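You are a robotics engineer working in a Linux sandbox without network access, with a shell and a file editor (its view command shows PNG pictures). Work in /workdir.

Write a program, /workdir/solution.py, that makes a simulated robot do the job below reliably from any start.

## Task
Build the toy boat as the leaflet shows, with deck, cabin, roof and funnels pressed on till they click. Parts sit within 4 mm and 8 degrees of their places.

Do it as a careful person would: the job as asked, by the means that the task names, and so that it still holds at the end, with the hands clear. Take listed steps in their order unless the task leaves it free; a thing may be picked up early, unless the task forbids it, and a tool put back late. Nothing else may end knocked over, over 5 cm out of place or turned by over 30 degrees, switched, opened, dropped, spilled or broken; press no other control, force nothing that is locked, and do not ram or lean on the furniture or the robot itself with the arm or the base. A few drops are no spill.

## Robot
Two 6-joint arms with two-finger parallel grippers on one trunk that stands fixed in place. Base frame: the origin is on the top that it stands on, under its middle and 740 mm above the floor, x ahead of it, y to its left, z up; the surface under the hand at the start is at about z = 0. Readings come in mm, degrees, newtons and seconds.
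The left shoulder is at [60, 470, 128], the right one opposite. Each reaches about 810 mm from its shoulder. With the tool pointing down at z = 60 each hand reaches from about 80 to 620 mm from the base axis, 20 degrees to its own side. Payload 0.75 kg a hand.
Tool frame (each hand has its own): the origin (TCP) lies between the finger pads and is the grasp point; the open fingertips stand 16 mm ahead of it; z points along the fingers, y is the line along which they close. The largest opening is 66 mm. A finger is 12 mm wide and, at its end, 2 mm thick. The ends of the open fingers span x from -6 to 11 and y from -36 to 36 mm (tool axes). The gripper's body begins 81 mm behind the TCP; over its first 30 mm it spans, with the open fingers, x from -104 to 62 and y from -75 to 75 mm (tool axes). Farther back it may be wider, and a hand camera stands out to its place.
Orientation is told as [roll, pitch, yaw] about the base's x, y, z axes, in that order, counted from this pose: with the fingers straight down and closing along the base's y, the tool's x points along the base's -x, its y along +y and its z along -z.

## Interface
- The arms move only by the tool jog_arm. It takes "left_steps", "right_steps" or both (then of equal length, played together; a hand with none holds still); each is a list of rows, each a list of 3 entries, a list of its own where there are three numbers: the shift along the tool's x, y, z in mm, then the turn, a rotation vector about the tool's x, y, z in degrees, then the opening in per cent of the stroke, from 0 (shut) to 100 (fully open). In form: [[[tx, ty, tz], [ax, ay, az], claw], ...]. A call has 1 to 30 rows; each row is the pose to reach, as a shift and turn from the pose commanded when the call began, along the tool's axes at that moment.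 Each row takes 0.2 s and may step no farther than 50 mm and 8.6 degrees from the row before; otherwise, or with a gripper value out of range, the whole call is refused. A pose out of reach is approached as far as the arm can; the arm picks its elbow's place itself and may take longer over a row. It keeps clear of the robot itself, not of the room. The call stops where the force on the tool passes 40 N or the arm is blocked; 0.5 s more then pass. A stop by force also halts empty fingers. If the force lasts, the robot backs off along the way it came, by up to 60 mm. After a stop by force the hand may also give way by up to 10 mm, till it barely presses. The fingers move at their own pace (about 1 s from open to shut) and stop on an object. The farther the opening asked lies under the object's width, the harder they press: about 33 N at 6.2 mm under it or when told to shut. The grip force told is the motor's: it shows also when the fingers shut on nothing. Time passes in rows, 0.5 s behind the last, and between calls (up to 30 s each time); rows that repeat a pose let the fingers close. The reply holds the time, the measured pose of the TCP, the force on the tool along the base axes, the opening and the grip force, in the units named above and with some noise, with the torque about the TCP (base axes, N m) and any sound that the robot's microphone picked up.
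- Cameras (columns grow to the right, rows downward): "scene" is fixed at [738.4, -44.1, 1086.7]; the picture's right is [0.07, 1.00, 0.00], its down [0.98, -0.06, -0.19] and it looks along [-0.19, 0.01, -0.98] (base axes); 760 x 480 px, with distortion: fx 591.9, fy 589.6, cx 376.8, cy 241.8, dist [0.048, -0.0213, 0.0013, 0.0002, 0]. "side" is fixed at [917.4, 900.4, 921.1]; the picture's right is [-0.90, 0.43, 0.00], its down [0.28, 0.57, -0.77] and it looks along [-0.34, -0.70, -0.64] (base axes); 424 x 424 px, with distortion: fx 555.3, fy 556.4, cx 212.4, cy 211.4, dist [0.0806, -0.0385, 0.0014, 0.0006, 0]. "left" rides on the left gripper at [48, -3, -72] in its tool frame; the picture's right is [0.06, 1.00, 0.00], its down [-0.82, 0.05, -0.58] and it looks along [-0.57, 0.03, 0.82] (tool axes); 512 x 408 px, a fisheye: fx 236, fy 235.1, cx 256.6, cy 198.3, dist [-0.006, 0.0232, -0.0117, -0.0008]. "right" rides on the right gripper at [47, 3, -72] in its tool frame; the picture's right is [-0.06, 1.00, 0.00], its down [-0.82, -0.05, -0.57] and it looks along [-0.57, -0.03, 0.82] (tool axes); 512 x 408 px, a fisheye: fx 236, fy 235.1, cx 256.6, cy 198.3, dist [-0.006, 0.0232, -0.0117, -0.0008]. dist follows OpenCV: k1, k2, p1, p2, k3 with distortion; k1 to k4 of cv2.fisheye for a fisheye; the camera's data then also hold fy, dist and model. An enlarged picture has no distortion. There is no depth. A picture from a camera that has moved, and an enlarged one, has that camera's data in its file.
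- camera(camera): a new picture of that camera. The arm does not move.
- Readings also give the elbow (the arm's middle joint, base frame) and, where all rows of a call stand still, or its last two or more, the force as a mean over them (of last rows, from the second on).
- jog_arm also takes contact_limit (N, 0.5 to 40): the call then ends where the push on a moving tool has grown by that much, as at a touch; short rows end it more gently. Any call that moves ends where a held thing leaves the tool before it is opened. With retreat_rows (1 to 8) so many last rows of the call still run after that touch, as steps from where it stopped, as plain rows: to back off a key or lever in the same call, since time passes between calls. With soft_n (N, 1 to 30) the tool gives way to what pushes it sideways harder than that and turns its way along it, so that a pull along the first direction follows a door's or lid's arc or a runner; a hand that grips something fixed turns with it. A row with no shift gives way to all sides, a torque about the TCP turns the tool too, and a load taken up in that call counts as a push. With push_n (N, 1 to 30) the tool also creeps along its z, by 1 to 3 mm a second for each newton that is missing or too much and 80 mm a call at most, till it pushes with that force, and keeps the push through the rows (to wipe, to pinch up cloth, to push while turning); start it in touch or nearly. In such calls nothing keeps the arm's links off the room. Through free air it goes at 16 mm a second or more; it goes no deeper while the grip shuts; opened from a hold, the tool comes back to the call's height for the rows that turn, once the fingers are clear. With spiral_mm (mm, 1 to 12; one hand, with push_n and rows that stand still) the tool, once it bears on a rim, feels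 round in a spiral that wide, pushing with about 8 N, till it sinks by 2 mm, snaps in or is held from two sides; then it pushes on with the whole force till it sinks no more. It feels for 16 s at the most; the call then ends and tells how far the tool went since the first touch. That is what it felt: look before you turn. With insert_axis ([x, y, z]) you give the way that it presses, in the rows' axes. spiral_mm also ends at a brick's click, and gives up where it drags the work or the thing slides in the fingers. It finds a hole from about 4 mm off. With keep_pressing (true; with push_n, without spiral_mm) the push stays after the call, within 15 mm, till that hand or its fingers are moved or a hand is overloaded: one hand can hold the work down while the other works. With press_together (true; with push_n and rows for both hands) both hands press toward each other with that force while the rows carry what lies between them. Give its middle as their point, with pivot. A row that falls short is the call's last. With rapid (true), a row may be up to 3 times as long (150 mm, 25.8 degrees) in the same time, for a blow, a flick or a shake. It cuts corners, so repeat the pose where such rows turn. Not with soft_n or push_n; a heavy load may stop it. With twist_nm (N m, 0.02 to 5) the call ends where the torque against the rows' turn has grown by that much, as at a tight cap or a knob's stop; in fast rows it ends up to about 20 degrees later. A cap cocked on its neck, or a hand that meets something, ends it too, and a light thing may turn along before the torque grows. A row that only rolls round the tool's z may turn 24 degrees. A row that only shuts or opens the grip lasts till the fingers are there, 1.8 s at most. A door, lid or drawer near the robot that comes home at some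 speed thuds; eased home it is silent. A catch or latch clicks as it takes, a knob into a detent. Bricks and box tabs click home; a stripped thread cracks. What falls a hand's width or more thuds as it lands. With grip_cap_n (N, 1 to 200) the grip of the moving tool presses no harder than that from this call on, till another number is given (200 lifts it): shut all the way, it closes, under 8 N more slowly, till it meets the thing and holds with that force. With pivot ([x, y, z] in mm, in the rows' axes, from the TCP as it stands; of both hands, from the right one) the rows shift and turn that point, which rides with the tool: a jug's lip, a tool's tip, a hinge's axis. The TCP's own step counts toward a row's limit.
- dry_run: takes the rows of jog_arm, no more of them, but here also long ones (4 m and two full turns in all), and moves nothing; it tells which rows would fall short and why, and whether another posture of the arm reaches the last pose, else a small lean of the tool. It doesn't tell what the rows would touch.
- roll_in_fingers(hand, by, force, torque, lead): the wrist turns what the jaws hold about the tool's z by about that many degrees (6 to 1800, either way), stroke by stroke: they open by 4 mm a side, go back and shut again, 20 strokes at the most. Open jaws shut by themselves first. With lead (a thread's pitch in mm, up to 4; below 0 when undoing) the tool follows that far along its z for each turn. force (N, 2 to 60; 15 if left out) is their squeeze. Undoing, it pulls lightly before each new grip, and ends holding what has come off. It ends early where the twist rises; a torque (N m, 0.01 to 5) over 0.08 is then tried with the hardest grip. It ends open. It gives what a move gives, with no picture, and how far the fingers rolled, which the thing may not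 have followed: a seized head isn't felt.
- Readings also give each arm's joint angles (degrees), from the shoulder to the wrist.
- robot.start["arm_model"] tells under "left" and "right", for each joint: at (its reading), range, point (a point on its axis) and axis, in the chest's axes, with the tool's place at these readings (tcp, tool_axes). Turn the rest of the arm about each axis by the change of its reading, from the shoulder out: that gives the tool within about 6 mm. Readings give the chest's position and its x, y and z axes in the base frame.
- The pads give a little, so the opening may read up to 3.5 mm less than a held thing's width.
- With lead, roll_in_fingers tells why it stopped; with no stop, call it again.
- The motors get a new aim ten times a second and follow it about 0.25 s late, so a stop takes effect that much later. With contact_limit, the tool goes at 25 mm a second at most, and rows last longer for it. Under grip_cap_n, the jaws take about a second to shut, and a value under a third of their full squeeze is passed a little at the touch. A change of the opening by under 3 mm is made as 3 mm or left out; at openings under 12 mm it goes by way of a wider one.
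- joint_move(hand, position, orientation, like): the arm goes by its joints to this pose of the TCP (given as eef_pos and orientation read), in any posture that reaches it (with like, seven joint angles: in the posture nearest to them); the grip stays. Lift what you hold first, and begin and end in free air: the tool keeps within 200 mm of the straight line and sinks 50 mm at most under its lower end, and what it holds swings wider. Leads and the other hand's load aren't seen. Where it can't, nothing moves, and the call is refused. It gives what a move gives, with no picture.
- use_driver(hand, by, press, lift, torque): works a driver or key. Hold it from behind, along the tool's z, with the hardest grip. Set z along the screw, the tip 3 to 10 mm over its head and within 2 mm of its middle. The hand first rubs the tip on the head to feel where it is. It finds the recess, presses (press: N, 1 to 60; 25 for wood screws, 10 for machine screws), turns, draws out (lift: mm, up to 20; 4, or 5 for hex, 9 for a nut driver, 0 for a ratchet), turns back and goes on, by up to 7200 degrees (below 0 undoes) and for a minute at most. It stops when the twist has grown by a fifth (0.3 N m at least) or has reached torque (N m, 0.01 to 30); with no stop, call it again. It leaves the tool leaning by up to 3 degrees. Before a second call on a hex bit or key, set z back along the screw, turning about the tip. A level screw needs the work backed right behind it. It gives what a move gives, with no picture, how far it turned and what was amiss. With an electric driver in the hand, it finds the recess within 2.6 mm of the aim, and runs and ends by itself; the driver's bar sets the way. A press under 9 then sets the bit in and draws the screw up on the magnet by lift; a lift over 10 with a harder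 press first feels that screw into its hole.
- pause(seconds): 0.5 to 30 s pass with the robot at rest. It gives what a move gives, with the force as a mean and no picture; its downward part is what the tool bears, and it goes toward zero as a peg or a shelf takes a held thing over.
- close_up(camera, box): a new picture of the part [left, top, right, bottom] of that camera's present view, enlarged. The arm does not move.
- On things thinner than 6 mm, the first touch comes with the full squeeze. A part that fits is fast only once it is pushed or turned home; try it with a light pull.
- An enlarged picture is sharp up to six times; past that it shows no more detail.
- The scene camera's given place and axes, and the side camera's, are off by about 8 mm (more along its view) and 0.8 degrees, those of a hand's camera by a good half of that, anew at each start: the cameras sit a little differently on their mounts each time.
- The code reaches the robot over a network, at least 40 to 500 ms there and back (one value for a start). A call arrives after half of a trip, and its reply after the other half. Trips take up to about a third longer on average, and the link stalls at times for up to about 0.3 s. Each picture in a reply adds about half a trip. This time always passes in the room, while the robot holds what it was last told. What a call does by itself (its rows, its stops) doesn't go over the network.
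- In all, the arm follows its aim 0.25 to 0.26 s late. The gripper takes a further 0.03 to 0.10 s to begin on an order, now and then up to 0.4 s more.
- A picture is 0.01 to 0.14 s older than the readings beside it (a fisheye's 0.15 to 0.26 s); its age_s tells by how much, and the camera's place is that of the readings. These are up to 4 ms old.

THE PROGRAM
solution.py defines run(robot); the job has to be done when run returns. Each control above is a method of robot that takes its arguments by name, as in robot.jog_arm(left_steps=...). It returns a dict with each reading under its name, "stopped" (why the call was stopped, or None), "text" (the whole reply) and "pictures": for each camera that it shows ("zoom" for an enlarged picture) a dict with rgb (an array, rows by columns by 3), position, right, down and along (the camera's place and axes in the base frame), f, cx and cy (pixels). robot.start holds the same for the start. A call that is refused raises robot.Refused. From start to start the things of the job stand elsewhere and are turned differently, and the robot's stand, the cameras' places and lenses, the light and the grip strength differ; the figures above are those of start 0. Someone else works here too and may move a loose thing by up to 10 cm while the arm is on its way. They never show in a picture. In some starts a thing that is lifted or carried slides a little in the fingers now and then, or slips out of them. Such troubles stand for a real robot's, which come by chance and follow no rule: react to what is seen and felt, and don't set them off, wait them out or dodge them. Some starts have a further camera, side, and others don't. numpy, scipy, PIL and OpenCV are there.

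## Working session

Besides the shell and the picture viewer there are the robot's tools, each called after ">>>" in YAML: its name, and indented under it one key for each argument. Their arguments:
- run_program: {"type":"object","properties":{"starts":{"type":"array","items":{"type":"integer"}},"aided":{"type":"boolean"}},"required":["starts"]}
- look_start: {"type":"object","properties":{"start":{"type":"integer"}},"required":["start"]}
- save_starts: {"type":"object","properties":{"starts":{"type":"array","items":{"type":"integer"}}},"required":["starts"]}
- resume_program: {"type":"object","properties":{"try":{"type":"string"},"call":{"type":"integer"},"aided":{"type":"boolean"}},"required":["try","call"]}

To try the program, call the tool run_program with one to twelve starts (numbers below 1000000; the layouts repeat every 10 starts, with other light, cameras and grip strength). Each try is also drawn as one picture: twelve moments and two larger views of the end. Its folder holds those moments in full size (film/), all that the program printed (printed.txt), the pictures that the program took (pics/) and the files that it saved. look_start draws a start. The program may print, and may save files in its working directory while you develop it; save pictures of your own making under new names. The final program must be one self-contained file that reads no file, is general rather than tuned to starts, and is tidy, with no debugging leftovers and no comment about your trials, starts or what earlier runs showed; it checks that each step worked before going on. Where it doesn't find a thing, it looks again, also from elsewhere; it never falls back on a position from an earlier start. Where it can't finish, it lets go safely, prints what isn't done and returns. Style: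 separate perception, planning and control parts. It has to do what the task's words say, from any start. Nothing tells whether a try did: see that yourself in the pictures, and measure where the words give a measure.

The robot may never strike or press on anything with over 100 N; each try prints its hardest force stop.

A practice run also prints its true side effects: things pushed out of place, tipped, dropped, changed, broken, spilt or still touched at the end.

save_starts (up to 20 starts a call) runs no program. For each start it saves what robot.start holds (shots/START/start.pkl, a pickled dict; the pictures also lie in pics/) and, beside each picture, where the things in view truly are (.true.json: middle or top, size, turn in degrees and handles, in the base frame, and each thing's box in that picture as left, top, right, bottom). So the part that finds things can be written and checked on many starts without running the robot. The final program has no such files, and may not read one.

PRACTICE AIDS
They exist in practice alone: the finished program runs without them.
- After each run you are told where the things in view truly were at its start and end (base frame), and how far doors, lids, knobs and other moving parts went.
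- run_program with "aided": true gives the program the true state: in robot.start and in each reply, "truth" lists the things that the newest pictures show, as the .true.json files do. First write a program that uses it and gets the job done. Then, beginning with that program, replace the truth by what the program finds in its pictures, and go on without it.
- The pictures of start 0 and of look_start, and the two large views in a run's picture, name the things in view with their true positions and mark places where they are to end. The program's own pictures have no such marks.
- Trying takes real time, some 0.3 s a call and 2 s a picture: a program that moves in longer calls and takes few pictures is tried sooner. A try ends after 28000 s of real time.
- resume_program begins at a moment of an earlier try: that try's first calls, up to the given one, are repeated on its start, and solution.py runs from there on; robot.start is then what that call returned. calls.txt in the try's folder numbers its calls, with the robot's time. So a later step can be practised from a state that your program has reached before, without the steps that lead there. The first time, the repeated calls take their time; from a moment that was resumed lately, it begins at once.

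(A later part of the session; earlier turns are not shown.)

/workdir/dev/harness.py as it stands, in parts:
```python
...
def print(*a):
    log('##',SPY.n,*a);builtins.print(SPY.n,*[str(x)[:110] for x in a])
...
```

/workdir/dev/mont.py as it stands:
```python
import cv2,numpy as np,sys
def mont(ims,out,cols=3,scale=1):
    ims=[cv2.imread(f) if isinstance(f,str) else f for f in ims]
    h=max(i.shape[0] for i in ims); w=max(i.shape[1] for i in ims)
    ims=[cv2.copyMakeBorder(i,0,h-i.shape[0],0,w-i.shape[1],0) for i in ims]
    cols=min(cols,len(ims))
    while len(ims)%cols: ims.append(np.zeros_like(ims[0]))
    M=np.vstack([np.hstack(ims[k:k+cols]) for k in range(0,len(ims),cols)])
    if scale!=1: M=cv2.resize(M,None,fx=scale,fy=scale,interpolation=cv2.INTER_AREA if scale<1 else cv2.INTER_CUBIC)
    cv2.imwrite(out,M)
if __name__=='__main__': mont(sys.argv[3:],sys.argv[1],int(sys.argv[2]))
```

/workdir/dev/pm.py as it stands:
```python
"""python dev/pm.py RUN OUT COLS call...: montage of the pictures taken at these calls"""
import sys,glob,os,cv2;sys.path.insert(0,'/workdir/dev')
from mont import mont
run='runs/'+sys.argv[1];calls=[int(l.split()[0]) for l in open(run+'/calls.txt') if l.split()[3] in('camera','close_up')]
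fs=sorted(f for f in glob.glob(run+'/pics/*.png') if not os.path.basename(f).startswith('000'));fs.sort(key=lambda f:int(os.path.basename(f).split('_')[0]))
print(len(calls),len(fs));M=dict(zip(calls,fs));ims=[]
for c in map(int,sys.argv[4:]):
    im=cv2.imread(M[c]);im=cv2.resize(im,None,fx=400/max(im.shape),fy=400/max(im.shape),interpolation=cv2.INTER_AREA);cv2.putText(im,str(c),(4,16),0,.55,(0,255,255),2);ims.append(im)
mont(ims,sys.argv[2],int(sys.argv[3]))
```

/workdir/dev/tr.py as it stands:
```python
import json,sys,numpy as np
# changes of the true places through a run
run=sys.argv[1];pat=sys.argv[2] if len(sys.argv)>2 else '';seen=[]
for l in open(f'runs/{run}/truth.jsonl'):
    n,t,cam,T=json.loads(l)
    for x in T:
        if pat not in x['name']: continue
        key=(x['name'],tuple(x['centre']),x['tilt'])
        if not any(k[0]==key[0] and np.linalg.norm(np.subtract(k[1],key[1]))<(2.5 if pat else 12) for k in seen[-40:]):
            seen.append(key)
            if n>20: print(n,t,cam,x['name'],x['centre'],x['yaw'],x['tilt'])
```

View /tmp/a.jpg

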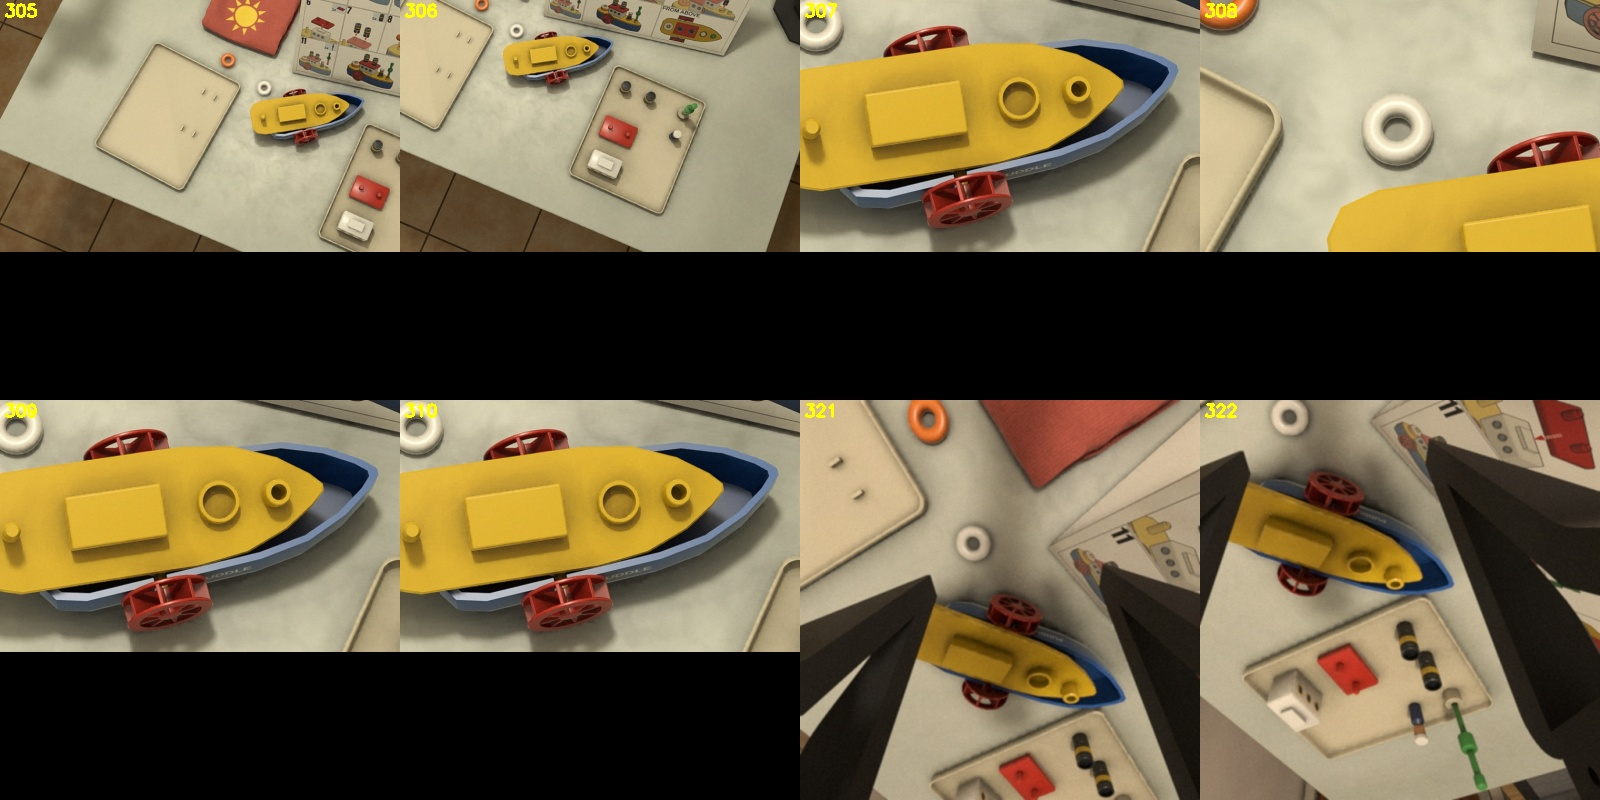

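```bash
cd /workdir && for x in "030_start41 274" "031_start43 293" "031_start54 198"; do set -- $x; echo $1; grep -A2 -E "stopped" runs/$1/log.txt | head -3 | cut -c1-250; python - <<E
import json
for l in open('runs/$1/arm.jsonl'):
    d=json.loads(l)
    if $2-4<=d['n']<=$2: print(d['n'],d['t'],d['by'],d['rows'],d['force'],'grip',d['grip'],'w',d['width'])
E
done; python dev/tr.py 030_start41 deck | head -3;  python dev/tr.py 031_start43 deck | head -3; cat runs/033_start5[56]/printed.txt
```

```text
030_start41
   ! 274 jog_arm stopped in row 6 (right hand): the held thing left the tool; the commanded pose is now the measured one {}
## 274 Trouble: the right arm was stopped in row 6 (right hand): the held thing left the tool
     see 279 scene white buoy m0.82 c0.21 s1.00 [ 3.2 -1.8 -0.6] [-0.9 -0.8  0. ]
270 454.5 follow 7 [1.5, 0.4, 1.9] grip 0.0 w 43.9
271 455.6 trim 2 [-2.4, -1.0, 0.9] grip 0.0 w 43.9
272 456.4 ease 1 [3.9, 0.8, -0.1] grip 0.1 w 43.9
273 457.9 grip 1 [0.2, -0.2, 0.2] grip 33.5 w 28.9
031_start43
   ! 293 jog_arm stopped in row 6 (right hand): the held thing left the tool; the commanded pose is now the measured one {}
## 293 Trouble: the right arm was stopped in row 6 (right hand): the held thing left the tool
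     see 298 scene white buoy m0.76 c0.38 s1.00 [ 1.5 -0.6 -1.1] [ 0.4 -1.   0.1]
290 569.6 follow 6 [2.7, -0.2, 2.2] grip 0.1 w 43.9
291 570.4 ease 1 [-4.0, -0.6, -1.1] grip 0.0 w 43.9
292 571.6 grip 1 [-5.7, -0.5, 1.0] grip 31.8 w 29.2
031_start54
   ! 198 jog_arm stopped in row 6 (right hand): the held thing left the tool; the commanded pose is now the measured one {}
## 198 Trouble: the right arm was stopped in row 6 (right hand): the held thing left the tool
     see 203 scene white buoy m0.67 c0.21 s1.00 [ 0.5 -2.3 -1. ] [ 0.3 -0.7  0.2]
194 343.3 trim 20 [-1.5, -0.1, 2.0] grip 0.0 w 30.0
195 344.1 ease 1 [7.1, 0.8, 0.9] grip 0.1 w 30.0
196 345.3 grip 1 [6.6, 1.8, 1.4] grip 32.4 w 14.8
197 347.1 follow 6 [-0.6, 0.3, -4.6] grip 32.7 w 14.8
299 496.3 right boat deck [401.0, -29.0, 85.0] 126.0 1
301 499.0 right boat deck [401.0, -29.0, 62.0] 126.0 1
306 511.1 right boat deck [400.0, -29.0, 55.0] 125.0 1
312 607.0 right boat deck [399.0, -33.0, 75.0] 124.0 0
314 609.4 right boat deck [399.0, -32.0, 62.0] 124.0 1
317 614.1 right boat deck [399.0, -32.0, 55.0] 124.0 1
Trouble: the white buoy is not where it was
Trouble: the right arm was stopped in row 10 (right hand): the held thing left the tool
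The boat is built.
Trouble: the right arm was stopped in row 11 (right hand): the held thing left the tool
Trouble: no arm can take the cabin to the boat where it stands
Trouble: no arm can take the cabin to the boat where it stands
Trouble: no arm can take the aft funnel to the boat where it stands
Trouble: the aft funnel is not where it was
The boat is built.
```

```bash
cd /workdir && for s in 55 56; do grep -n joint runs/033_start$s/calls.txt | tr '\n' ' '; echo; done; python - <<'E'
import subprocess,cv2,numpy as np
ims=[]
for s in (55,56):
    L=[l.split() for l in open(f'runs/033_start{s}/calls.txt')]
    j=[i for i,l in enumerate(L) if l[3].startswith('joint')][2]
    before=[l[0] for l in L[:j] if l[3] in('camera','close_up')][-1];after=[l[0] for l in L[j:] if l[3] in('camera','close_up')][:2]
    subprocess.run(['python','dev/pm.py',f'033_start{s}',f'/tmp/p{s}.jpg','3',before]+after);ims.append(cv2.imread(f'/tmp/p{s}.jpg')[:300])
cv2.imwrite('/tmp/a.jpg',np.vstack(ims))
E
```

```text
1:1 1.0 s joint_move 7:7 11.5 s joint_move 245:245 481.9 s joint_move 
1:1 1.0 s joint_move 8:8 11.7 s joint_move 162:162 314.1 s joint_move 
294 294
374 374
```

View /tmp/a.jpg

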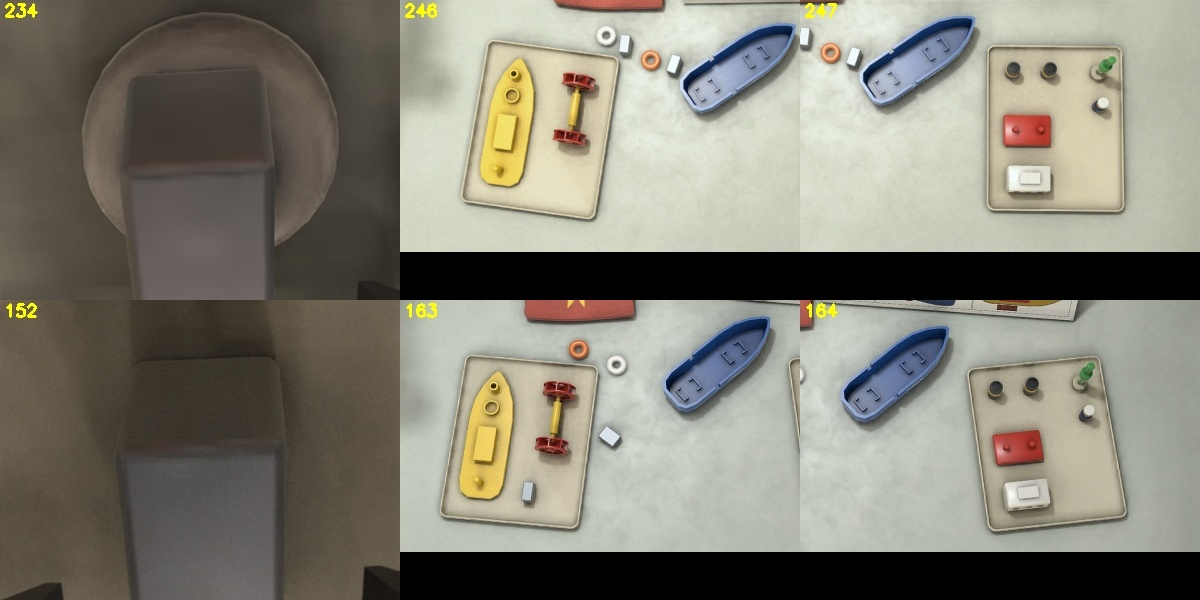

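```bash
cd /workdir && md5sum solution.py /tmp/sol_038.py && wc -l src/* && diff -r src /tmp/src_037 && echo same; cat src/90_job.py
```

```text
c27ab2de21c8d4e3b713494f88858a6a  solution.py
c27ab2de21c8d4e3b713494f88858a6a  /tmp/sol_038.py
   109 src/10_geometry.py
   232 src/20_shape.py
   143 src/30_models.tpl
   331 src/40_fit.py
   144 src/50_world.py
   223 src/52_kit.py
   267 src/55_eyes.py
   263 src/60_plan.py
   201 src/70_arm.py
   197 src/80_build.py
   267 src/90_job.py
   132 src/params.json
  2509 total
same


# ======================================================================================
# The job: what to do next, and what to do when a step fails
# ======================================================================================

BERTH = upright((400, -30, 0), 125 * DEG)
TRIES_A_STEP, MOST_MOVES = 9, 90


class Job:
    """Builds the boat at a berth where both arms reach it."""

    def __init__(self, robot):
        self.world, self.table = World(), Table()
        self.arms = [Arm(robot, side, self.world) for side in ("right", "left")]
        self.eyes = Eyes(robot, self.world, self.arms, self.table)
        self.hands = Hands(self.world, self.table, self.eyes)
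        self.mishaps = (Trouble, robot.Refused)
        self.berthed, self.inspected, self.troubles = False, False, 0

    def attempt(self, *steps):
        """Do the steps until one fails.  Returns whether none did."""
        try:
            for step in steps:
                step()
        except self.mishaps as trouble:
            print("Trouble:", trouble)
            self.troubles += 1
            return False
        return True

    def build(self):
        """Go through the leaflet's steps; after a trouble, take stock and go on from what is there."""
        any(self.attempt(self.start_up) for _ in range(3))
        fewest = len(self.table.waiting())
        for _ in range(MOST_MOVES):
            if self.inspected or self.troubles >= TRIES_A_STEP:
                break
            self.attempt(self.clear_hands, self.take_stock, self.advance)
            if len(self.table.waiting()) < fewest:
                fewest, self.troubles = len(self.table.waiting()), 0
        any(self.attempt(self.clear_hands, self.put_away, self.clear_hands) for _ in range(3))

    def start_up(self):
        for arm in self.arms:
            arm.engage()
            self.hands.park(arm)
            for opening in (50, 20):
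                arm.grip(opening)
                self.eyes.find_fingers(arm)

    def holder(self):
        """The arm that holds a part, or None."""
        return next((arm for arm in self.arms if arm.held), None)

    def clear_hands(self):
        """See what the hands still hold, and park them."""
        for arm in self.arms:
            part = arm.held
            if part and arm.width < min(arm.hold.width / 2, 2):
                self.world.attach(part, None)
                arm.held, part.known = None, False
            if arm.hand.pose[2, 3] < 150:
                arm.rise(20)
            self.hands.park(arm)

    def take_stock(self):
        """Check that each loose thing is where it was, and search for those that are not."""
        table, eyes = self.table, self.eyes
        things = [part for part in table.loose() if not any(arm.held in part.forms for arm in self.arms)]
        things.sort(key=lambda part: -np.prod(np.ptp(part.shape.cloud(), axis=0)[:2]))
        tiles = eyes.tiles(eyes.fixed[0])
        for form in known_forms(things):
            form.known = eyes.confirm(eyes.fixed[0], tiles, form)
        for camera in eyes.fixed:
            missing = [thing for thing in table.trays + things if not thing.found()]
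            if missing and camera is not eyes.fixed[0]:
                tiles = eyes.tiles(camera)
            for thing in missing:
                eyes.seek(camera, tiles, thing)

    def search(self, part):
        """Look for a part that the fixed cameras have missed: on its seat, then from nearby."""
        table, haunts = self.table, self.table.haunts(part)
        if part.home is not None and part.support and table.hull.known:
            last = part.pose
            part.known = any(self.eyes.on_seat(camera, part) for camera in self.eyes.fixed)
            if part.known and part.sits() and part.clicks == part.clicked and not part.faced:
                return table.mark(part, True)
            self.world.put(part, None, part.pose if part.known else last, spread(3, 3))
        if not part.known:
            part.searches += 1
            self.hands.look_round(self.arms, part, haunts[(part.searches - 1) % len(haunts)])
        if not part.found():
            raise Trouble(f"the {part.name} is not to be found")

    def inspect(self):
        """See that the parts that are not clicked on still sit on the boat."""
        for part in [part for part in self.table.hull.riders if not part.clicked]:
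            seen = [self.eyes.on_seat(camera, part) for camera in self.eyes.fixed]
            if False in seen and True not in seen:
                part.known = False
                self.world.attach(part, None)
                self.table.mark(part, False)
                raise Trouble(f"the {part.name} has left its seat")
        self.inspected = True

    def advance(self):
        """Make the next move that brings the boat on."""
        hull, waiting, holder = self.table.hull, self.table.waiting(), self.holder()
        if holder and not (self.berthed and hull.known and holder.hold in waiting[0].holds and self.troubles % 3):
            return self.put_away()
        for part in [hull] + waiting[:1]:
            if not part.found():
                return self.search(part)
        if not waiting:
            return self.inspect()
        for form in known_forms(waiting):
            if form not in waiting and (form.part.stands or self.berthed and form.part is waiting[0]):
                return self.stand_up(form)
        if self.berthed:
            return self.fit(waiting[0])
        awkward = [part for part in waiting if part.known and not self.leg_to_berth(part, part.pose)]
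        if any(self.relay(part) for part in awkward) or waiting[0] in awkward and self.make_room(waiting[0]):
            return
        if (np.abs(twist_between(BERTH, hull.pose)[[0, 1, 5]]) > (12, 12, 6 * DEG)).any():
            if any(self.in_berth(part, part.pose) for part in awkward):
                raise Trouble("the berth cannot be cleared")
            self.move(hull, BERTH, self.arms)
        self.berthed = True

    def at_berth(self, part):
        """The things that stand about when it is this part's turn at the berth."""
        parts = self.table.parts
        boat = parts[:parts.index(part)]
        return [(thing, frame) for thing, frame in self.table.standing(part) if thing not in boat] + [
            (thing, BERTH @ thing.seat) for thing in boat]

    def in_berth(self, part, frame):
        """Whether a part at that pose lies where the boat is to stand."""
        boat = [(thing, BERTH @ thing.seat) for thing in (self.table.hull, self.table.named("axle"))]
        return room_round(carry(frame, part.cloud()[::5]), boat).min() < 6

    def leg_to_berth(self, part, start):
        """The way to take a part from there to its seat at the berth; None also if it would lie in the berth."""
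        if not self.in_berth(part, start):
            return plan_leg(self.arms, part, part.holds, start, [BERTH @ part.seat], self.at_berth(part), np.inf)

    def relay(self, part, clear_of=()):
        """Bring a part to a spot from which it can go to its seat, or else a step nearer to one.

        Returns whether it could be moved.
        """
        now, later, seat = self.table.standing(part) + list(clear_of), self.at_berth(part), BERTH @ part.seat
        for taker in self.arms if part.stands else ():
            if not plan_leg([taker], part, part.holds, seat, [seat], later, np.inf):
                continue
            for spot in free_spots(part, [taker], now + later):
                if self.leg_to_berth(part, spot) and self.move(part, spot, self.arms):
                    return True
            giver, middles = [arm for arm in self.arms if arm is not taker], []
            for spot in free_spots(part, [taker] + giver, now):
                if plan_leg([taker], part, part.holds, spot, [spot], now, np.inf):
                    middles.append(spot)
                    if self.move(part, spot, giver):
                        return True
            for spot in free_spots(part, giver, now):
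                onward = plan_leg(giver, part, part.holds + part.handles, spot, middles[:3], now, np.inf)
                if onward and self.move(part, spot, giver):
                    return True
        return False

    def make_room(self, part):
        """Take away the nearest neighbour of a part.  Returns whether there was one that could be moved."""
        distances = {other: np.linalg.norm(other.pose[:2, 3] - part.pose[:2, 3])
                     for other in self.table.waiting() if other.known and other is not part}
        zone = [(part, shift(*step) @ part.pose) for step in 60 * AROUND]
        return any(distances[other] < 90 and self.relay(other, zone) for other in sorted(distances, key=distances.get))

    def stand_up(self, fallen):
        """Turn a fallen part upright in the hand: onto a free spot or, if it cannot stand, onto its seat."""
        part, others = fallen.part, self.table.standing(fallen)
        if part.stands:
            spots = [spot for arm in self.arms for spot in itertools.islice(free_spots(fallen, [arm], others), 0, 9, 3)]
            goals = [goal for spot in spots for goal in fallen.on_end(spot)]
        else:
            goals = [part.target() @ upright((0, 0, 0), heading) @ inverse(fallen.own) for heading in ANY_WAY]
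        leg = self.leg(self.arms, fallen, fallen.holds, goals)
        if leg and part.stands:
            self.convey(fallen, *leg)
        elif leg:
            arm, stance, _ = leg
            self.hands.take(arm, fallen, stance)
            arm.hold = self.hands.tip(arm).holds[0]
            self.fit(part)
        elif not (self.lay_out(fallen, goals) or self.make_room(fallen)):
            raise Trouble(f"no arm can stand the {part.name} up")

    def lay_out(self, fallen, goals):
        """Lay a fallen part where an arm can take it to one of the goals.  Returns whether it could be moved."""
        others = self.table.standing(fallen)
        for arms in [[arm] for arm in self.arms] + [self.arms]:
            for spot in free_spots(fallen, arms, others):
                leg = self.leg(self.arms, fallen, fallen.holds + fallen.handles, [spot])
                if leg and plan_leg(arms, fallen, fallen.holds, spot, goals, others, np.inf):
                    self.convey(fallen, *leg)
                    return True
        return False

    def leg(self, arms, part, holds, goals):
        """The way to take a part to one of these goals; after troubles, with less room."""
        legs = (plan_leg(arms, part, holds, part.pose, goals, self.table.standing(part), leeway=leeway)
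                for leeway in ((0, 3) if self.troubles > 1 else (0,)))
        return next(filter(None, legs), None)

    def move(self, part, goal, arms):
        """Move a part to a pose on the table.  Returns False if none of the arms can."""
        leg = self.leg(arms, part, part.holds + part.handles, [goal])
        if leg:
            self.convey(part, *leg)
        return bool(leg)

    def convey(self, part, arm, stance, goal):
        """Take a part and set it down at a goal."""
        self.hands.take(arm, part, stance)
        put = plan_put(arm, goal, self.table.standing(part))
        if put is None:
            raise Trouble(f"the {part.name} cannot be put down as it is held")
        self.hands.set_down(arm, goal @ put[0], put[1])

    def put_away(self):
        """Put down what a hand still holds: where it came from if there is room, else on a free spot."""
        arm = self.holder()
        if arm:
            part, others = arm.held, self.table.standing(arm.held)
            vacant = not any(thing.covers(part.home[:3, 3]) for thing, _ in others if thing not in self.table.trays)
            lying = [spot @ form.own for form in part.forms[1:] if not part.stands
                     for spot in free_spots(form, [arm], others)]
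            for spot in itertools.chain([part.home] * vacant, lying, free_spots(part, [arm], others)):
                put = plan_put(arm, spot, others)
                if put:
                    return self.hands.set_down(arm, spot @ put[0], put[1])
            raise Trouble(f"there is no place for the {part.name}")

    def fit(self, part):
        """Take a part, unless it is held already, and put it on its seat."""
        others = self.table.standing(part)
        if not self.holder():
            leg = self.leg(self.arms, part, part.holds, [part.target()])
            if leg is None:
                self.berthed = False
                raise Trouble(f"no arm can take the {part.name} to the boat where it stands")
            self.hands.take(leg[0], part, leg[1])
        arm = self.holder()
        put = plan_put(arm, part.target(), others)
        if put is None:
            raise Trouble(f"the {part.name} cannot be put on as it is held")
        part.seat = part.seat @ put[0]
        self.hands.seat(arm, put[1])


def run(robot):
    job = Job(robot)
    job.build()
    waiting = [part.name for part in job.table.waiting()]
    print("Not on the boat: " + ", ".join(waiting) if waiting else "The boat is built.")
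```

```bash
cd /workdir && cat src/55_eyes.py src/52_kit.py
```

```text
# ======================================================================================
# Perception: taking pictures, and looking for things in them
# ======================================================================================

NEAR_FLOOR, FAR_FLOOR = spread(0.12, 0.12), spread(0.3, 0.7)
AROUND = np.vstack([np.eye(3), -np.eye(3)])
FAIR, PLAIN_TO_SEE = 1.05, 1.55


def merit_of(sighting):
    """How sure it is that a sighting shows the thing, from its edges and its colour."""
    return sighting.match + sighting.colour if sighting.match > 0.64 and sighting.share > 0.35 else 0.0


def recognised(sighting):
    """Whether a sighting in a close view does show the thing."""
    return sighting.tint > 0.3 and sighting.match > 0.72 - 0.15 * sighting.colour


class Camera(Body):
    """A fixed camera, or one that rides on an arm's hand."""

    def __init__(self, name, picture, world, arm=None):
        super().__init__(name)
        self.whole, self.arm, self.balanced = View(picture), arm, False
        if arm is None:
            world.put(self, None, self.whole.told, spread((8, 8, 14), 0.8))
            self.balance(self.whole, grid(MIDDLE_AREA, 6))
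        else:
            world.put(self, arm.hand, inverse(arm.linkage.reading) @ self.whole.told, spread(4, 0.45))

    def balance(self, view, spots):
        """Learn the colour cast from these places on the bare table top, if the view shows enough of them."""
        spots = carry(inverse(self.pose), spots)
        pixels = view.project(spots[view.shows(spots)])
        if len(pixels) > 100:
            red, green, blue = np.log(sample(view.rgb, pixels[None])[0] + 4).T
            lit = green > max(np.percentile(green, 85) - 0.25, np.log(50))
            if lit.sum() > 100:
                self.whole.cast, self.balanced = (np.median((red - green)[lit]), np.median((blue - green)[lit])), True

    def box_round(self, points):
        """A box of the whole picture that holds these points of the base frame."""
        pixels = self.whole.project(carry(inverse(self.pose), points))
        low, high = (np.clip(p, 0, self.whole.size) for p in (pixels.min(0), pixels.max(0)))
        aspect = self.whole.size / self.whole.size.max() if self.arm is None else np.ones(2)
        half = np.minimum(aspect * max(((high - low) / aspect).max() / 2, 45), self.whole.size / 2)
        middle = np.clip((low + high) / 2, half, self.whole.size - half)
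        return np.round(np.r_[middle - half, middle + half]).astype(int).tolist()


class Eyes:
    """Takes pictures and feeds what they show to the filter."""

    def __init__(self, robot, world, arms, table):
        self.robot, self.world, self.table = robot, world, table
        pictures = robot.start["pictures"]
        self.fixed = [Camera(name, pictures[name], world) for name in ("scene", "side") if name in pictures]
        for arm in arms:
            arm.camera = Camera(arm.side, pictures[arm.side], world, arm)

    def shoot(self, camera, points=None):
        """A picture, enlarged to these points of the base frame if they fill little of it."""
        box = None if points is None else camera.box_round(points)
        if box is None or box[2] - box[0] > (0.62 if camera.arm else 0.9) * camera.whole.size[0]:
            picture = self.robot.camera(camera=camera.name)["pictures"][camera.name]
        else:
            picture = self.robot.close_up(camera=camera.name, box=box)["pictures"]["zoom"]
        return View(picture, camera.whole.cast)

    def balance(self, camera):
        """Learn a hand camera's colour cast when it first is over the table."""
        if not camera.balanced:
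            spots = grid(WORK_AREA + (10, -10, 0, 0), 6)
            camera.balance(self.shoot(camera), spots[self.table.ground(spots) == 0])

    def tiles(self, camera, area=WORK_AREA):
        """Pictures of an area's two halves, with the areas that they cover."""
        x0, x1, y0, y1 = area
        areas = np.array([(x0, x1, y0, 0.4 * y0 + 0.6 * y1), (x0, x1, 0.6 * y0 + 0.4 * y1, y1)])
        return [(self.shoot(camera, [(x, y, z) for x in a[:2] for y in a[2:] for z in (0, 50)]), a) for a in areas]

    def surround(self, body, camera, points, margin=4.0):
        """Base-frame points round these points of a body, as far out as its pose is in doubt."""
        doubt = self.world.relative(body, camera)[2]
        margin += 2.5 * np.sqrt(np.diag(doubt)[:3].max())
        return carry(body.pose, (np.asarray(points)[:, None] + margin * AROUND).reshape(-1, 3))

    def screens(self, camera, view, apart):
        """All that can hide something in this view, but for the parts set `apart`."""
        screens, frame = Shape(), inverse(camera.pose)
        for part in known_forms(self.table.parts):
            if part not in apart and view.shows(carry(frame @ part.pose, part.shape.cloud()[::9]), -30).any():
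                screens.add(part.shape, frame @ part.pose)
        if camera.arm:
            screens.add(finger_shape(camera.arm.width, 1.2), frame @ camera.arm.hand.pose)
        return screens

    def group(self, thing):
        """The parts that are looked for together with a thing, and their shape."""
        group, shape = [thing] + thing.riders, Shape()
        for part in group:
            shape.add(part.shape, inverse(thing.pose) @ part.pose)
        return group, shape

    def sight(self, camera, view, body, slack=1.0):
        """Fit a body near where it is expected; the slack widens the search."""
        group, shape = self.group(body)
        expected, _, doubt = self.world.relative(body, camera)
        doubt = 3 * doubt + spread(0.5 * slack, 0.6 * slack)
        sighting = locate(view, shape, expected, doubt, self.screens(camera, view, group))
        sighting.pull = (np.linalg.inv(doubt) + sighting.information) @ twist_between(expected, sighting.frame)
        return sighting

    def believe(self, camera, body, sighting):
        """Take in a fit; if a hand's camera finds it far from what was expected, it is the body that has moved."""
        damping = np.linalg.inv(np.eye(6) + sighting.information @ (NEAR_FLOOR if camera.arm else FAR_FLOOR))
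        information, pull = damping @ sighting.information, damping @ sighting.pull
        _, slope, doubt = self.world.relative(body, camera)
        change = np.linalg.solve(np.linalg.inv(doubt) + information, pull)
        if camera.arm and oddness(change, doubt) > 25:
            self.world.loosen(body, 4 * np.outer(change, change))
            doubt = self.world.relative(body, camera)[2]
        self.world.absorb(slope, doubt, information, pull)

    def measure(self, camera, view, body):
        """Find a body in a view and take that in.  Returns whether it was there, None if it is hidden."""
        sighting = self.sight(camera, view, body)
        if sighting.share < 0.025:
            return None
        if sighting.match < 0.66 and sighting.share > 0.15:
            wider = self.sight(camera, view, body, 8.0)
            sighting = wider if wider.match > sighting.match + 0.08 else sighting
        if sighting.match > 0.55:
            self.believe(camera, body, sighting)
        return bool(sighting.match > 0.55)

    def look_at(self, camera, part):
        """Measure a part in a new picture.  Returns whether it was there."""
        view = self.shoot(camera, self.surround(part, camera, part.cloud()[::7]))
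        seen = self.measure(camera, view, part)
        frame = inverse(camera.pose) @ part.pose
        if seen and part.faced and part is not camera.arm.held and view.focal[0] > 4 * np.linalg.norm(frame[:3, 3]):
            spin = face_turn(view, frame)
            part.nudge(np.r_[0, 0, 0, UP * spin * (abs(spin) > 3 * DEG)])
        return seen

    def look_at_seat(self, camera, part, margin):
        """Measure a part and the boat round its seat in one picture.  Returns whether each was there."""
        cloud, hull = part.cloud()[::7], self.table.hull
        seat = carry(inverse(part.support.seat) @ part.seat, cloud)
        points = [self.surround(part, camera, cloud), self.surround(part.support, camera, seat, margin)]
        view = self.shoot(camera, np.vstack(points))
        order = (hull, part.support, part) if part.rides_on(hull) else (part, hull, part.support)
        seen = {body: self.measure(camera, view, body) for body in dict.fromkeys(order)}
        return bool(seen.pop(part)), True in seen.values() or False not in seen.values()

    def close_view(self, camera, frame, thing):
        """An enlarged picture of a thing that may be at this pose."""
        return self.shoot(camera, carry(frame, thing.cloud()[::7, None] + 14 * AROUND).reshape(-1, 3))

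    def confirm(self, camera, tiles, thing):
        """Whether a thing still is about where it was; where the tiles leave a doubt, a close view decides."""
        view = min(tiles, key=lambda tile: abs(tile[1][2:].mean() - thing.pose[1, 3]))[0]
        sighting = self.sight(camera, view, thing, 3.0)
        if sighting.share < 0.35 or merit_of(sighting) > FAIR:
            return True
        return recognised(self.sight(camera, self.close_view(camera, thing.pose, thing), thing, 3.0))

    def on_seat(self, camera, part):
        """Look for a part on its seat.  Returns whether it is there, or None if the seat is hidden."""
        self.world.put(part, part.support, inverse(part.support.seat) @ part.seat, spread(1.2, 1.6))
        view = self.close_view(camera, part.pose, part)
        self.measure(camera, view, self.table.hull)
        sighting = self.sight(camera, view, part, 3.0)
        if sighting.share < 0.2:
            return None
        if recognised(sighting):
            self.believe(camera, part, sighting)
        return recognised(sighting)

    def room_for(self, camera, view, thing):
        """A function that tells the floor's height at places, or NaN where the view shows another thing."""
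        frame, taken = inverse(camera.pose), np.zeros(view.size[::-1], np.uint8)
        for rival in self.table.rivals(thing):
            points = carry(frame @ rival.pose, rival.shape.cloud())
            if view.shows(points).any():
                cv2.fillConvexPoly(taken, cv2.convexHull(view.project(points[view.shows(points)]).astype(np.int32)), 1)

        def ground(places):
            height = self.table.ground(places) * (thing not in self.table.trays)
            pixels = view.project(carry(frame, np.c_[places[:, :2], height + 5]))
            columns, rows = np.clip(pixels, 0, view.size - 1).astype(int).T
            return np.where(taken[rows, columns], np.nan, height)
        return ground

    def candidates(self, camera, tiles, thing, neutral):
        """Fits of a thing at the likeliest places in these pictures, each with its rest and doubt."""
        eye, (group, shape) = camera.pose, self.group(thing)
        options = [(*option, view) for view, area in tiles for option in
                   scan(view, eye, shape, thing.rests(), area, self.room_for(camera, view, thing), neutral)]
        for _, frame, doubt, view in sorted(options, key=lambda option: -option[0])[:8]:
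            sighting = locate(view, shape, inverse(eye) @ frame, doubt, self.screens(camera, view, group))
            if not any(rival.covers((eye @ sighting.frame)[:3, 3]) for rival in self.table.rivals(thing)):
                yield sighting, frame, doubt

    def seek(self, camera, tiles, thing):
        """Look for a thing all over these pictures, by its colour and then by its edges alone.

        A part that has been lost may have fallen over, so the best fit among all its forms counts,
        and it may rest on something with one end.
        """
        lost = thing.slot is not None or thing.searches
        forms = thing.forms if lost else [thing]
        for neutral in (1.5, 0.0):
            fits = [fit for form in forms for fit in self.recognise(camera, tiles, form, neutral, len(forms) == 1)]
            if fits:
                form, sighting, rest = max(fits, key=lambda fit: 2 * fit[1].match + fit[1].colour)
                self.adopt(camera, form, sighting, rest)
                if lost and thing in self.table.parts[1:]:
                    self.world.loosen(form, resting_spread(form.pose, 0, 0, 2, 3))
                return

    def recognise(self, camera, tiles, thing, neutral, hasty):
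        """Sightings of a thing, each with its rest, that a close view bears out; in haste, the first sure one."""
        (group, shape), doubtful, fits = self.group(thing), [], []
        for sighting, frame, doubt in self.candidates(camera, tiles, thing, neutral):
            if hasty and merit_of(sighting) > PLAIN_TO_SEE:
                return [(thing, sighting, frame)]
            if sighting.match > 0.5 and sighting.share > 0.5:
                doubtful.append((sighting, frame, doubt))
        for rough, frame, doubt in sorted(doubtful, key=lambda fit: -fit[0].match - neutral * fit[0].colour)[:3]:
            if not (hasty and fits):
                view = self.close_view(camera, camera.pose @ rough.frame, thing)
                sighting = locate(view, shape, rough.frame, doubt, self.screens(camera, view, group))
                fits += [(thing, sighting, frame)] * bool(recognised(sighting))
        return fits

    def adopt(self, camera, thing, sighting, rest):
        """Start a thing's estimate from a sighting of it that lies as in `rest`."""
        seen = camera.pose @ sighting.frame
        if not thing.period:
            heading = heading_of(thing.pose) if thing.slot else self.table.square_heading(seen[:3, 3])
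            spin = upright((0, 0, 0), heading - heading_of(seen))
            seen, rest, sighting.frame = seen @ spin, rest @ spin, sighting.frame @ spin
            sighting.information = twist_map(spin).T @ sighting.information @ twist_map(spin)
        frame = upright((0, 0, 0), heading_of(seen @ inverse(rest))) @ rest
        frame[:2, 3] = seen[:2, 3]
        self.world.put(thing, None, frame, resting_spread(frame, 40, 20))
        sighting.pull = sighting.information @ twist_between(inverse(camera.pose) @ frame, sighting.frame)
        self.believe(camera, thing, sighting)
        thing.known = True

    def find_fingers(self, arm):
        """Learn where the hand's camera sits from where it sees the fingers."""
        camera, shape = arm.camera, finger_shape(arm.width)
        tips = [(3, y * arm.width / 2, z) for y in (1, -1) for z in (16, -15)]
        view = self.shoot(camera, self.surround(arm.hand, camera, tips))
        expected, _, doubt = self.world.relative(arm.hand, camera)
        doubt = doubt + twist_map(camera.local) @ spread(0.5, 0.1) @ twist_map(camera.local).T
        sighting = locate(view, shape, expected, doubt)
        if sighting.match > 0.45:
            sighting.pull = (np.linalg.inv(doubt) + sighting.information) @ twist_between(expected, sighting.frame)
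            self.believe(camera, arm.hand, sighting)
        return sighting.match > 0.45


# ======================================================================================
# The kit, as the leaflet shows it
# ======================================================================================

DECK_Z, ROOF_Z, FUNNEL_Z = 36.6, 79.5, 89.8
WORK_AREA, MIDDLE_AREA = np.array([322, 700, -500, 350]), np.array([340, 690, -190, 60])
ANY_WAY = np.arange(24) * 15 * DEG
CROSSWISE, LENGTHWISE = ANY_WAY[::12], ANY_WAY[6::12]


class Thing(Body):
    """A body with a shape.

    period: the turn after which it looks the same, 0 if it is round
    forms: itself, and what it becomes when it falls over; one of them at the most is known
    """

    def __init__(self, name, shape, period):
        super().__init__(name)
        self.shape, self.period, self.known, self.riders, self.searches = shape, period, False, [], 0
        self.foot, self.forms = self.lowest(np.eye(4)), [self]

    def lowest(self, frame):
        return carry(frame, self.shape.skin)[..., 2].min()

    def found(self):
        return any(form.known for form in self.forms)

    def cloud(self):
        """Points on it and on what is fitted to it."""
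        return np.vstack([self.shape.cloud()] + [carry(part.seat, part.shape.cloud()) for part in self.riders])

    def rests(self):
        """Its poses on a floor at the origin, a few degrees apart."""
        return [upright((0, 0, -self.foot), heading) for heading in ANY_WAY[ANY_WAY < max(self.period - 1e-6, 1e-6)]]

    def covers(self, places):
        """Which places lie within its outline as seen from above."""
        ring = cv2.convexHull(carry(self.pose, self.shape.cloud())[:, :2].astype(np.float32))[:, 0]
        outward = (np.roll(ring, -1, axis=0) - ring)[:, ::-1] * (1, -1)
        return (np.asarray(places)[..., :2] @ outward.T <= (ring * outward).sum(1)).all(-1)


def known_forms(things):
    return [form for thing in things for form in thing.forms if form.known]


class Hold:
    """A point of a part to be between the fingertips, the part's width there, and the hand's headings."""

    def __init__(self, pinch, width, headings=CROSSWISE):
        self.pinch, self.width, self.headings = np.array(pinch, float), width, headings

    def fills(self, opening):
        """Whether fingers that have shut to this opening can be holding the part."""
        return max(0.5, self.width - 6) < opening < self.width + 2.5


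class Part(Thing):
    """A part, its seat in the hull's frame, and how it is held and put on.

    holds: those by which it is put on; handles: further ones that serve to move it about
    depth: how far it sinks from the first touch to its seat; clicks: whether it is pressed on
    turns: the turns about its upright axis with which it may sit on its seat
    handy: the headings, from an arm's bearing, with which that arm takes it easily
    snug: whether its seat has no chamfer to guide it; stands: whether it can be left on the table
    faced: whether it is round but for a face
    """

    def __init__(self, name, shape, support, seat, period, hold, depth, clicks=False):
        super().__init__(name, shape, period)
        self.support, self.seat, self.holds, self.handles = support, shift(seat[0], 0, seat[1]), [hold], []
        self.turns = np.arange(0, 2 * np.pi - 1e-6, period) if period else ANY_WAY
        self.depth, self.clicks, self.handy = depth, clicks, [0.0] * bool(period)
        self.snug, self.stands, self.faced = False, True, False
        self.seated, self.clicked, self.home = False, False, None

    def target(self):
        """Where its seat is now."""
        return self.support.pose @ inverse(self.support.seat) @ self.seat

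    def miss(self):
        """How far it is from its seat, as a twist."""
        return twist_between(self.target(), self.pose)

    def entered(self):
        """Whether it is lower than it could be if it stood on its seat's rim."""
        return self.miss()[2] < self.depth - 1.8

    def tipped(self):
        """The form that it takes when it is tipped over, and that form's pose in its frame."""
        return self.forms[-1], inverse(self.forms[-1].own)

    def sits(self):
        """Whether its middle is well within the task's limits of its place."""
        middle = shift(0, 0, (self.foot + self.shape.cloud()[:, 2].max()) / 2)
        miss = twist_between(self.target() @ middle, self.pose @ middle)
        return np.linalg.norm(miss[:3]) < 3.2 and np.linalg.norm(miss[3:]) < 6.5 * DEG


class Fallen(Part):
    """A part that has fallen over.  It is held at its origin, and turned upright about y, with x to the top.

    own: the standing part's pose in its frame; lean: a lean from which the part will right itself
    One that cannot stand goes straight to its seat, so it is held with the camera toward its top.
    """

    def __init__(self, part, shape, period, width, own, lean):
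        super().__init__("fallen " + part.name, shape, None, (0, 0), period, Hold((0, 0, 0), width), part.depth)
        self.part, self.own, self.lean, self.handy = part, own, lean, [120 * DEG, -120 * DEG]
        foot, top = shape.skin[..., 0].min(), shape.skin[..., 0].max()
        self.handles = [Hold(((foot + top) / 2, 0, 0), top - foot, LENGTHWISE)] * bool(top - foot < 50)
        if not part.stands:
            self.handles, self.holds = self.holds, [Hold((0, 0, 0), width, np.array([np.pi]))]

    def on_end(self, spot):
        """Its poses, in various headings, as it stands with that lean on a spot where it could lie."""
        frame = pose(turn(EY * (self.lean - np.pi / 2)))
        frame = raised(frame, self.foot - self.lowest(frame))
        return [upright(spot[:3, 3], heading) @ frame for heading in ANY_WAY[::2]]

    def tipped(self):
        """The standing part, and its pose in this frame; if either end may be the top, the upper one is."""
        frames = [upright((0, 0, 0), angle) @ self.own for angle in self.turns]
        return self.part, max(frames, key=lambda frame: (self.pose @ frame)[2, 2])


def fallen_peg(part):
    hold = part.holds[0]
    own = pose(turn(EY * np.pi / 2)) @ shift(*-hold.pinch)
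    return Fallen(part, Shape().add(part.shape, own), 2 * np.pi, hold.width, own, 15 * DEG)


def fallen_weight(weight, width, height, spin):
    shape = Shape().add(ballast_shape(22, width, height), shift(0, 0, -height / 2))
    return Fallen(weight, shape, np.pi, width, pose(turn(EY * np.pi / 2)) @ upright((0, 0, -11), spin), 20 * DEG)


def make_kit():
    """The hull, and then the other parts in the order of the leaflet's steps."""
    half, whole, top = np.pi, 2 * np.pi, DECK_Z + DECK_TOP
    hull = Part("hull", hull_shape(), None, (0, 0), whole, Hold((0, 33, 33), 4), 0)
    hull.holds.append(Hold((0, -33, 33), 4))
    hull.handles = [Hold((-102.6, 0, 33), 4.5, LENGTHWISE)] + [Hold((-62, y, 33), 4) for y in (33, -33)]
    weights = [Part(name, ballast_shape(30, 16, 22), hull, (x, FLOOR_Z), half, Hold((0, 0, 15), 16), 7)
               for name, x in zip(("aft weight", "fore weight"), POCKETS_X)]
    for weight in weights:
        weight.snug, weight.handles = True, [Hold((0, 0, 15), 30, LENGTHWISE)]
        weight.forms += [fallen_weight(weight, 30, 16, np.pi / 2), fallen_weight(weight, 16, 30, 0)]
    axle = Part("axle", axle_shape(), hull, (NOTCH_X, 29), half, Hold((0, 0, 0), 12), 14)
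    axle.seat = axle.seat @ upright((0, 0, 0), np.pi / 2)
    deck = Part("deck", deck_shape(), hull, (0, DECK_Z), whole, Hold((-10, 0, 16.5), 29.5), 4, True)
    cabin = Part("cabin", cabin_shape(), deck, (CABIN_X, top), half, Hold((0, 0, 21), 40), 13, True)
    roof = Part("roof", roof_shape(), cabin, (CABIN_X, ROOF_Z), half, Hold((0, 0, 6), 50), 4.5, True)
    roof.handles = [Hold((x, 0, 17.5), 9.8, ANY_WAY) for x in (-PEG_X, PEG_X)]
    funnels = [Part(name, funnel_shape(), roof, (CABIN_X + x, FUNNEL_Z), 0, Hold((0, 0, 20), 21, ANY_WAY), 11.5, True)
               for name, x in (("aft funnel", -PEG_X), ("fore funnel", PEG_X))]
    buoys = [Part(name, buoy_shape(paint), deck, (POST_X, top + z), 0, Hold((0, 0, 5.5), 32.5, ANY_WAY), 27 - z)
             for name, paint, z in (("orange buoy", ORANGE, 0), ("white buoy", WHITE, 10))]
    captain = Part("captain", captain_shape(), deck, (CUP_X, top), 0, Hold((0, 0, 17), 17.7, ANY_WAY), 8.5)
    mast = Part("mast", mast_shape(), deck, (SOCKET_X, top), 0, Hold((0, 0, 55), 18.6, ANY_WAY), 15.5)
    captain.turns, captain.handy, captain.faced, mast.stands = np.zeros(1), [np.pi], True, False
    for part in funnels + [captain, mast]:
        part.forms.append(fallen_peg(part))
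    return [hull, *weights, axle, deck, cabin, roof, *funnels, *buoys, captain, mast]


class Table:
    """The trays and the parts."""

    def __init__(self):
        tray = tray_shape()
        tray.points = tray.cloud()[tray.cloud()[:, 2] > TRAY_RIM - 1]
        self.trays, self.parts = [Thing("tray", tray, np.pi) for _ in range(2)], make_kit()
        self.hull, self.deck = self.parts[0], self.named("deck")

    def named(self, name):
        return next(part for part in self.parts if part.name == name)

    def loose(self):
        """The hull and the parts that are not on it yet."""
        return [part for part in self.parts if not part.seated]

    def waiting(self):
        """The parts that are still to go on, in their order."""
        return self.loose()[1:]

    def mark(self, part, seated):
        """Note whether a part is on the boat, which is held by the topmost part that can bear it."""
        hull, part.seated = self.hull, seated
        hull.riders = [rider for rider in self.parts if rider.seated]
        if seated and part.clicks and part.period:
            hull.holds, hull.handles = [Hold(carry(part.seat, hold.pinch), hold.width) for hold in part.holds], []

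    def standing(self, apart=None):
        """The things whose places are known, but for one, with their poses."""
        return [(form, form.pose) for form in known_forms(self.trays + self.loose()) if form is not apart]

    def ground(self, places):
        """The height of what a loose part would lie on at these places."""
        height = np.zeros(np.shape(places)[:-1])
        for thing, level in [(tray, TRAY_FLOOR) for tray in self.trays] + [(self.hull, FLOOR_Z)]:
            if thing.known:
                height[thing.covers(places)] = DECK_Z + DECK_TOP if thing is self.hull and self.deck.seated else level
        return height

    def rivals(self, thing):
        """The known things that leave no room for this one where they are."""
        floors = [self.hull] + [self.deck] * self.deck.seated
        rivals = self.trays if thing in self.trays else [part for part in self.parts if part not in floors]
        return [rival for rival in known_forms(rivals) if not rival.rides_on(thing)]

    def haunts(self, thing):
        """Where to search for a thing: where it last was, on the trays and between them."""
        last = [thing.pose[:2, 3]] * (thing.slot is not None)
        return last + [tray.pose[:2, 3] for tray in self.trays if tray.known] + [WORK_AREA.reshape(2, 2).mean(1)]

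    def square_heading(self, place):
        """The heading of a round part that stands as it was packed: square to its tray, face outward."""
        trays = [tray for tray in self.trays if tray.known and tray.covers(place)]
        return heading_of(trays[0].pose) % np.pi if trays else np.pi / 2
```

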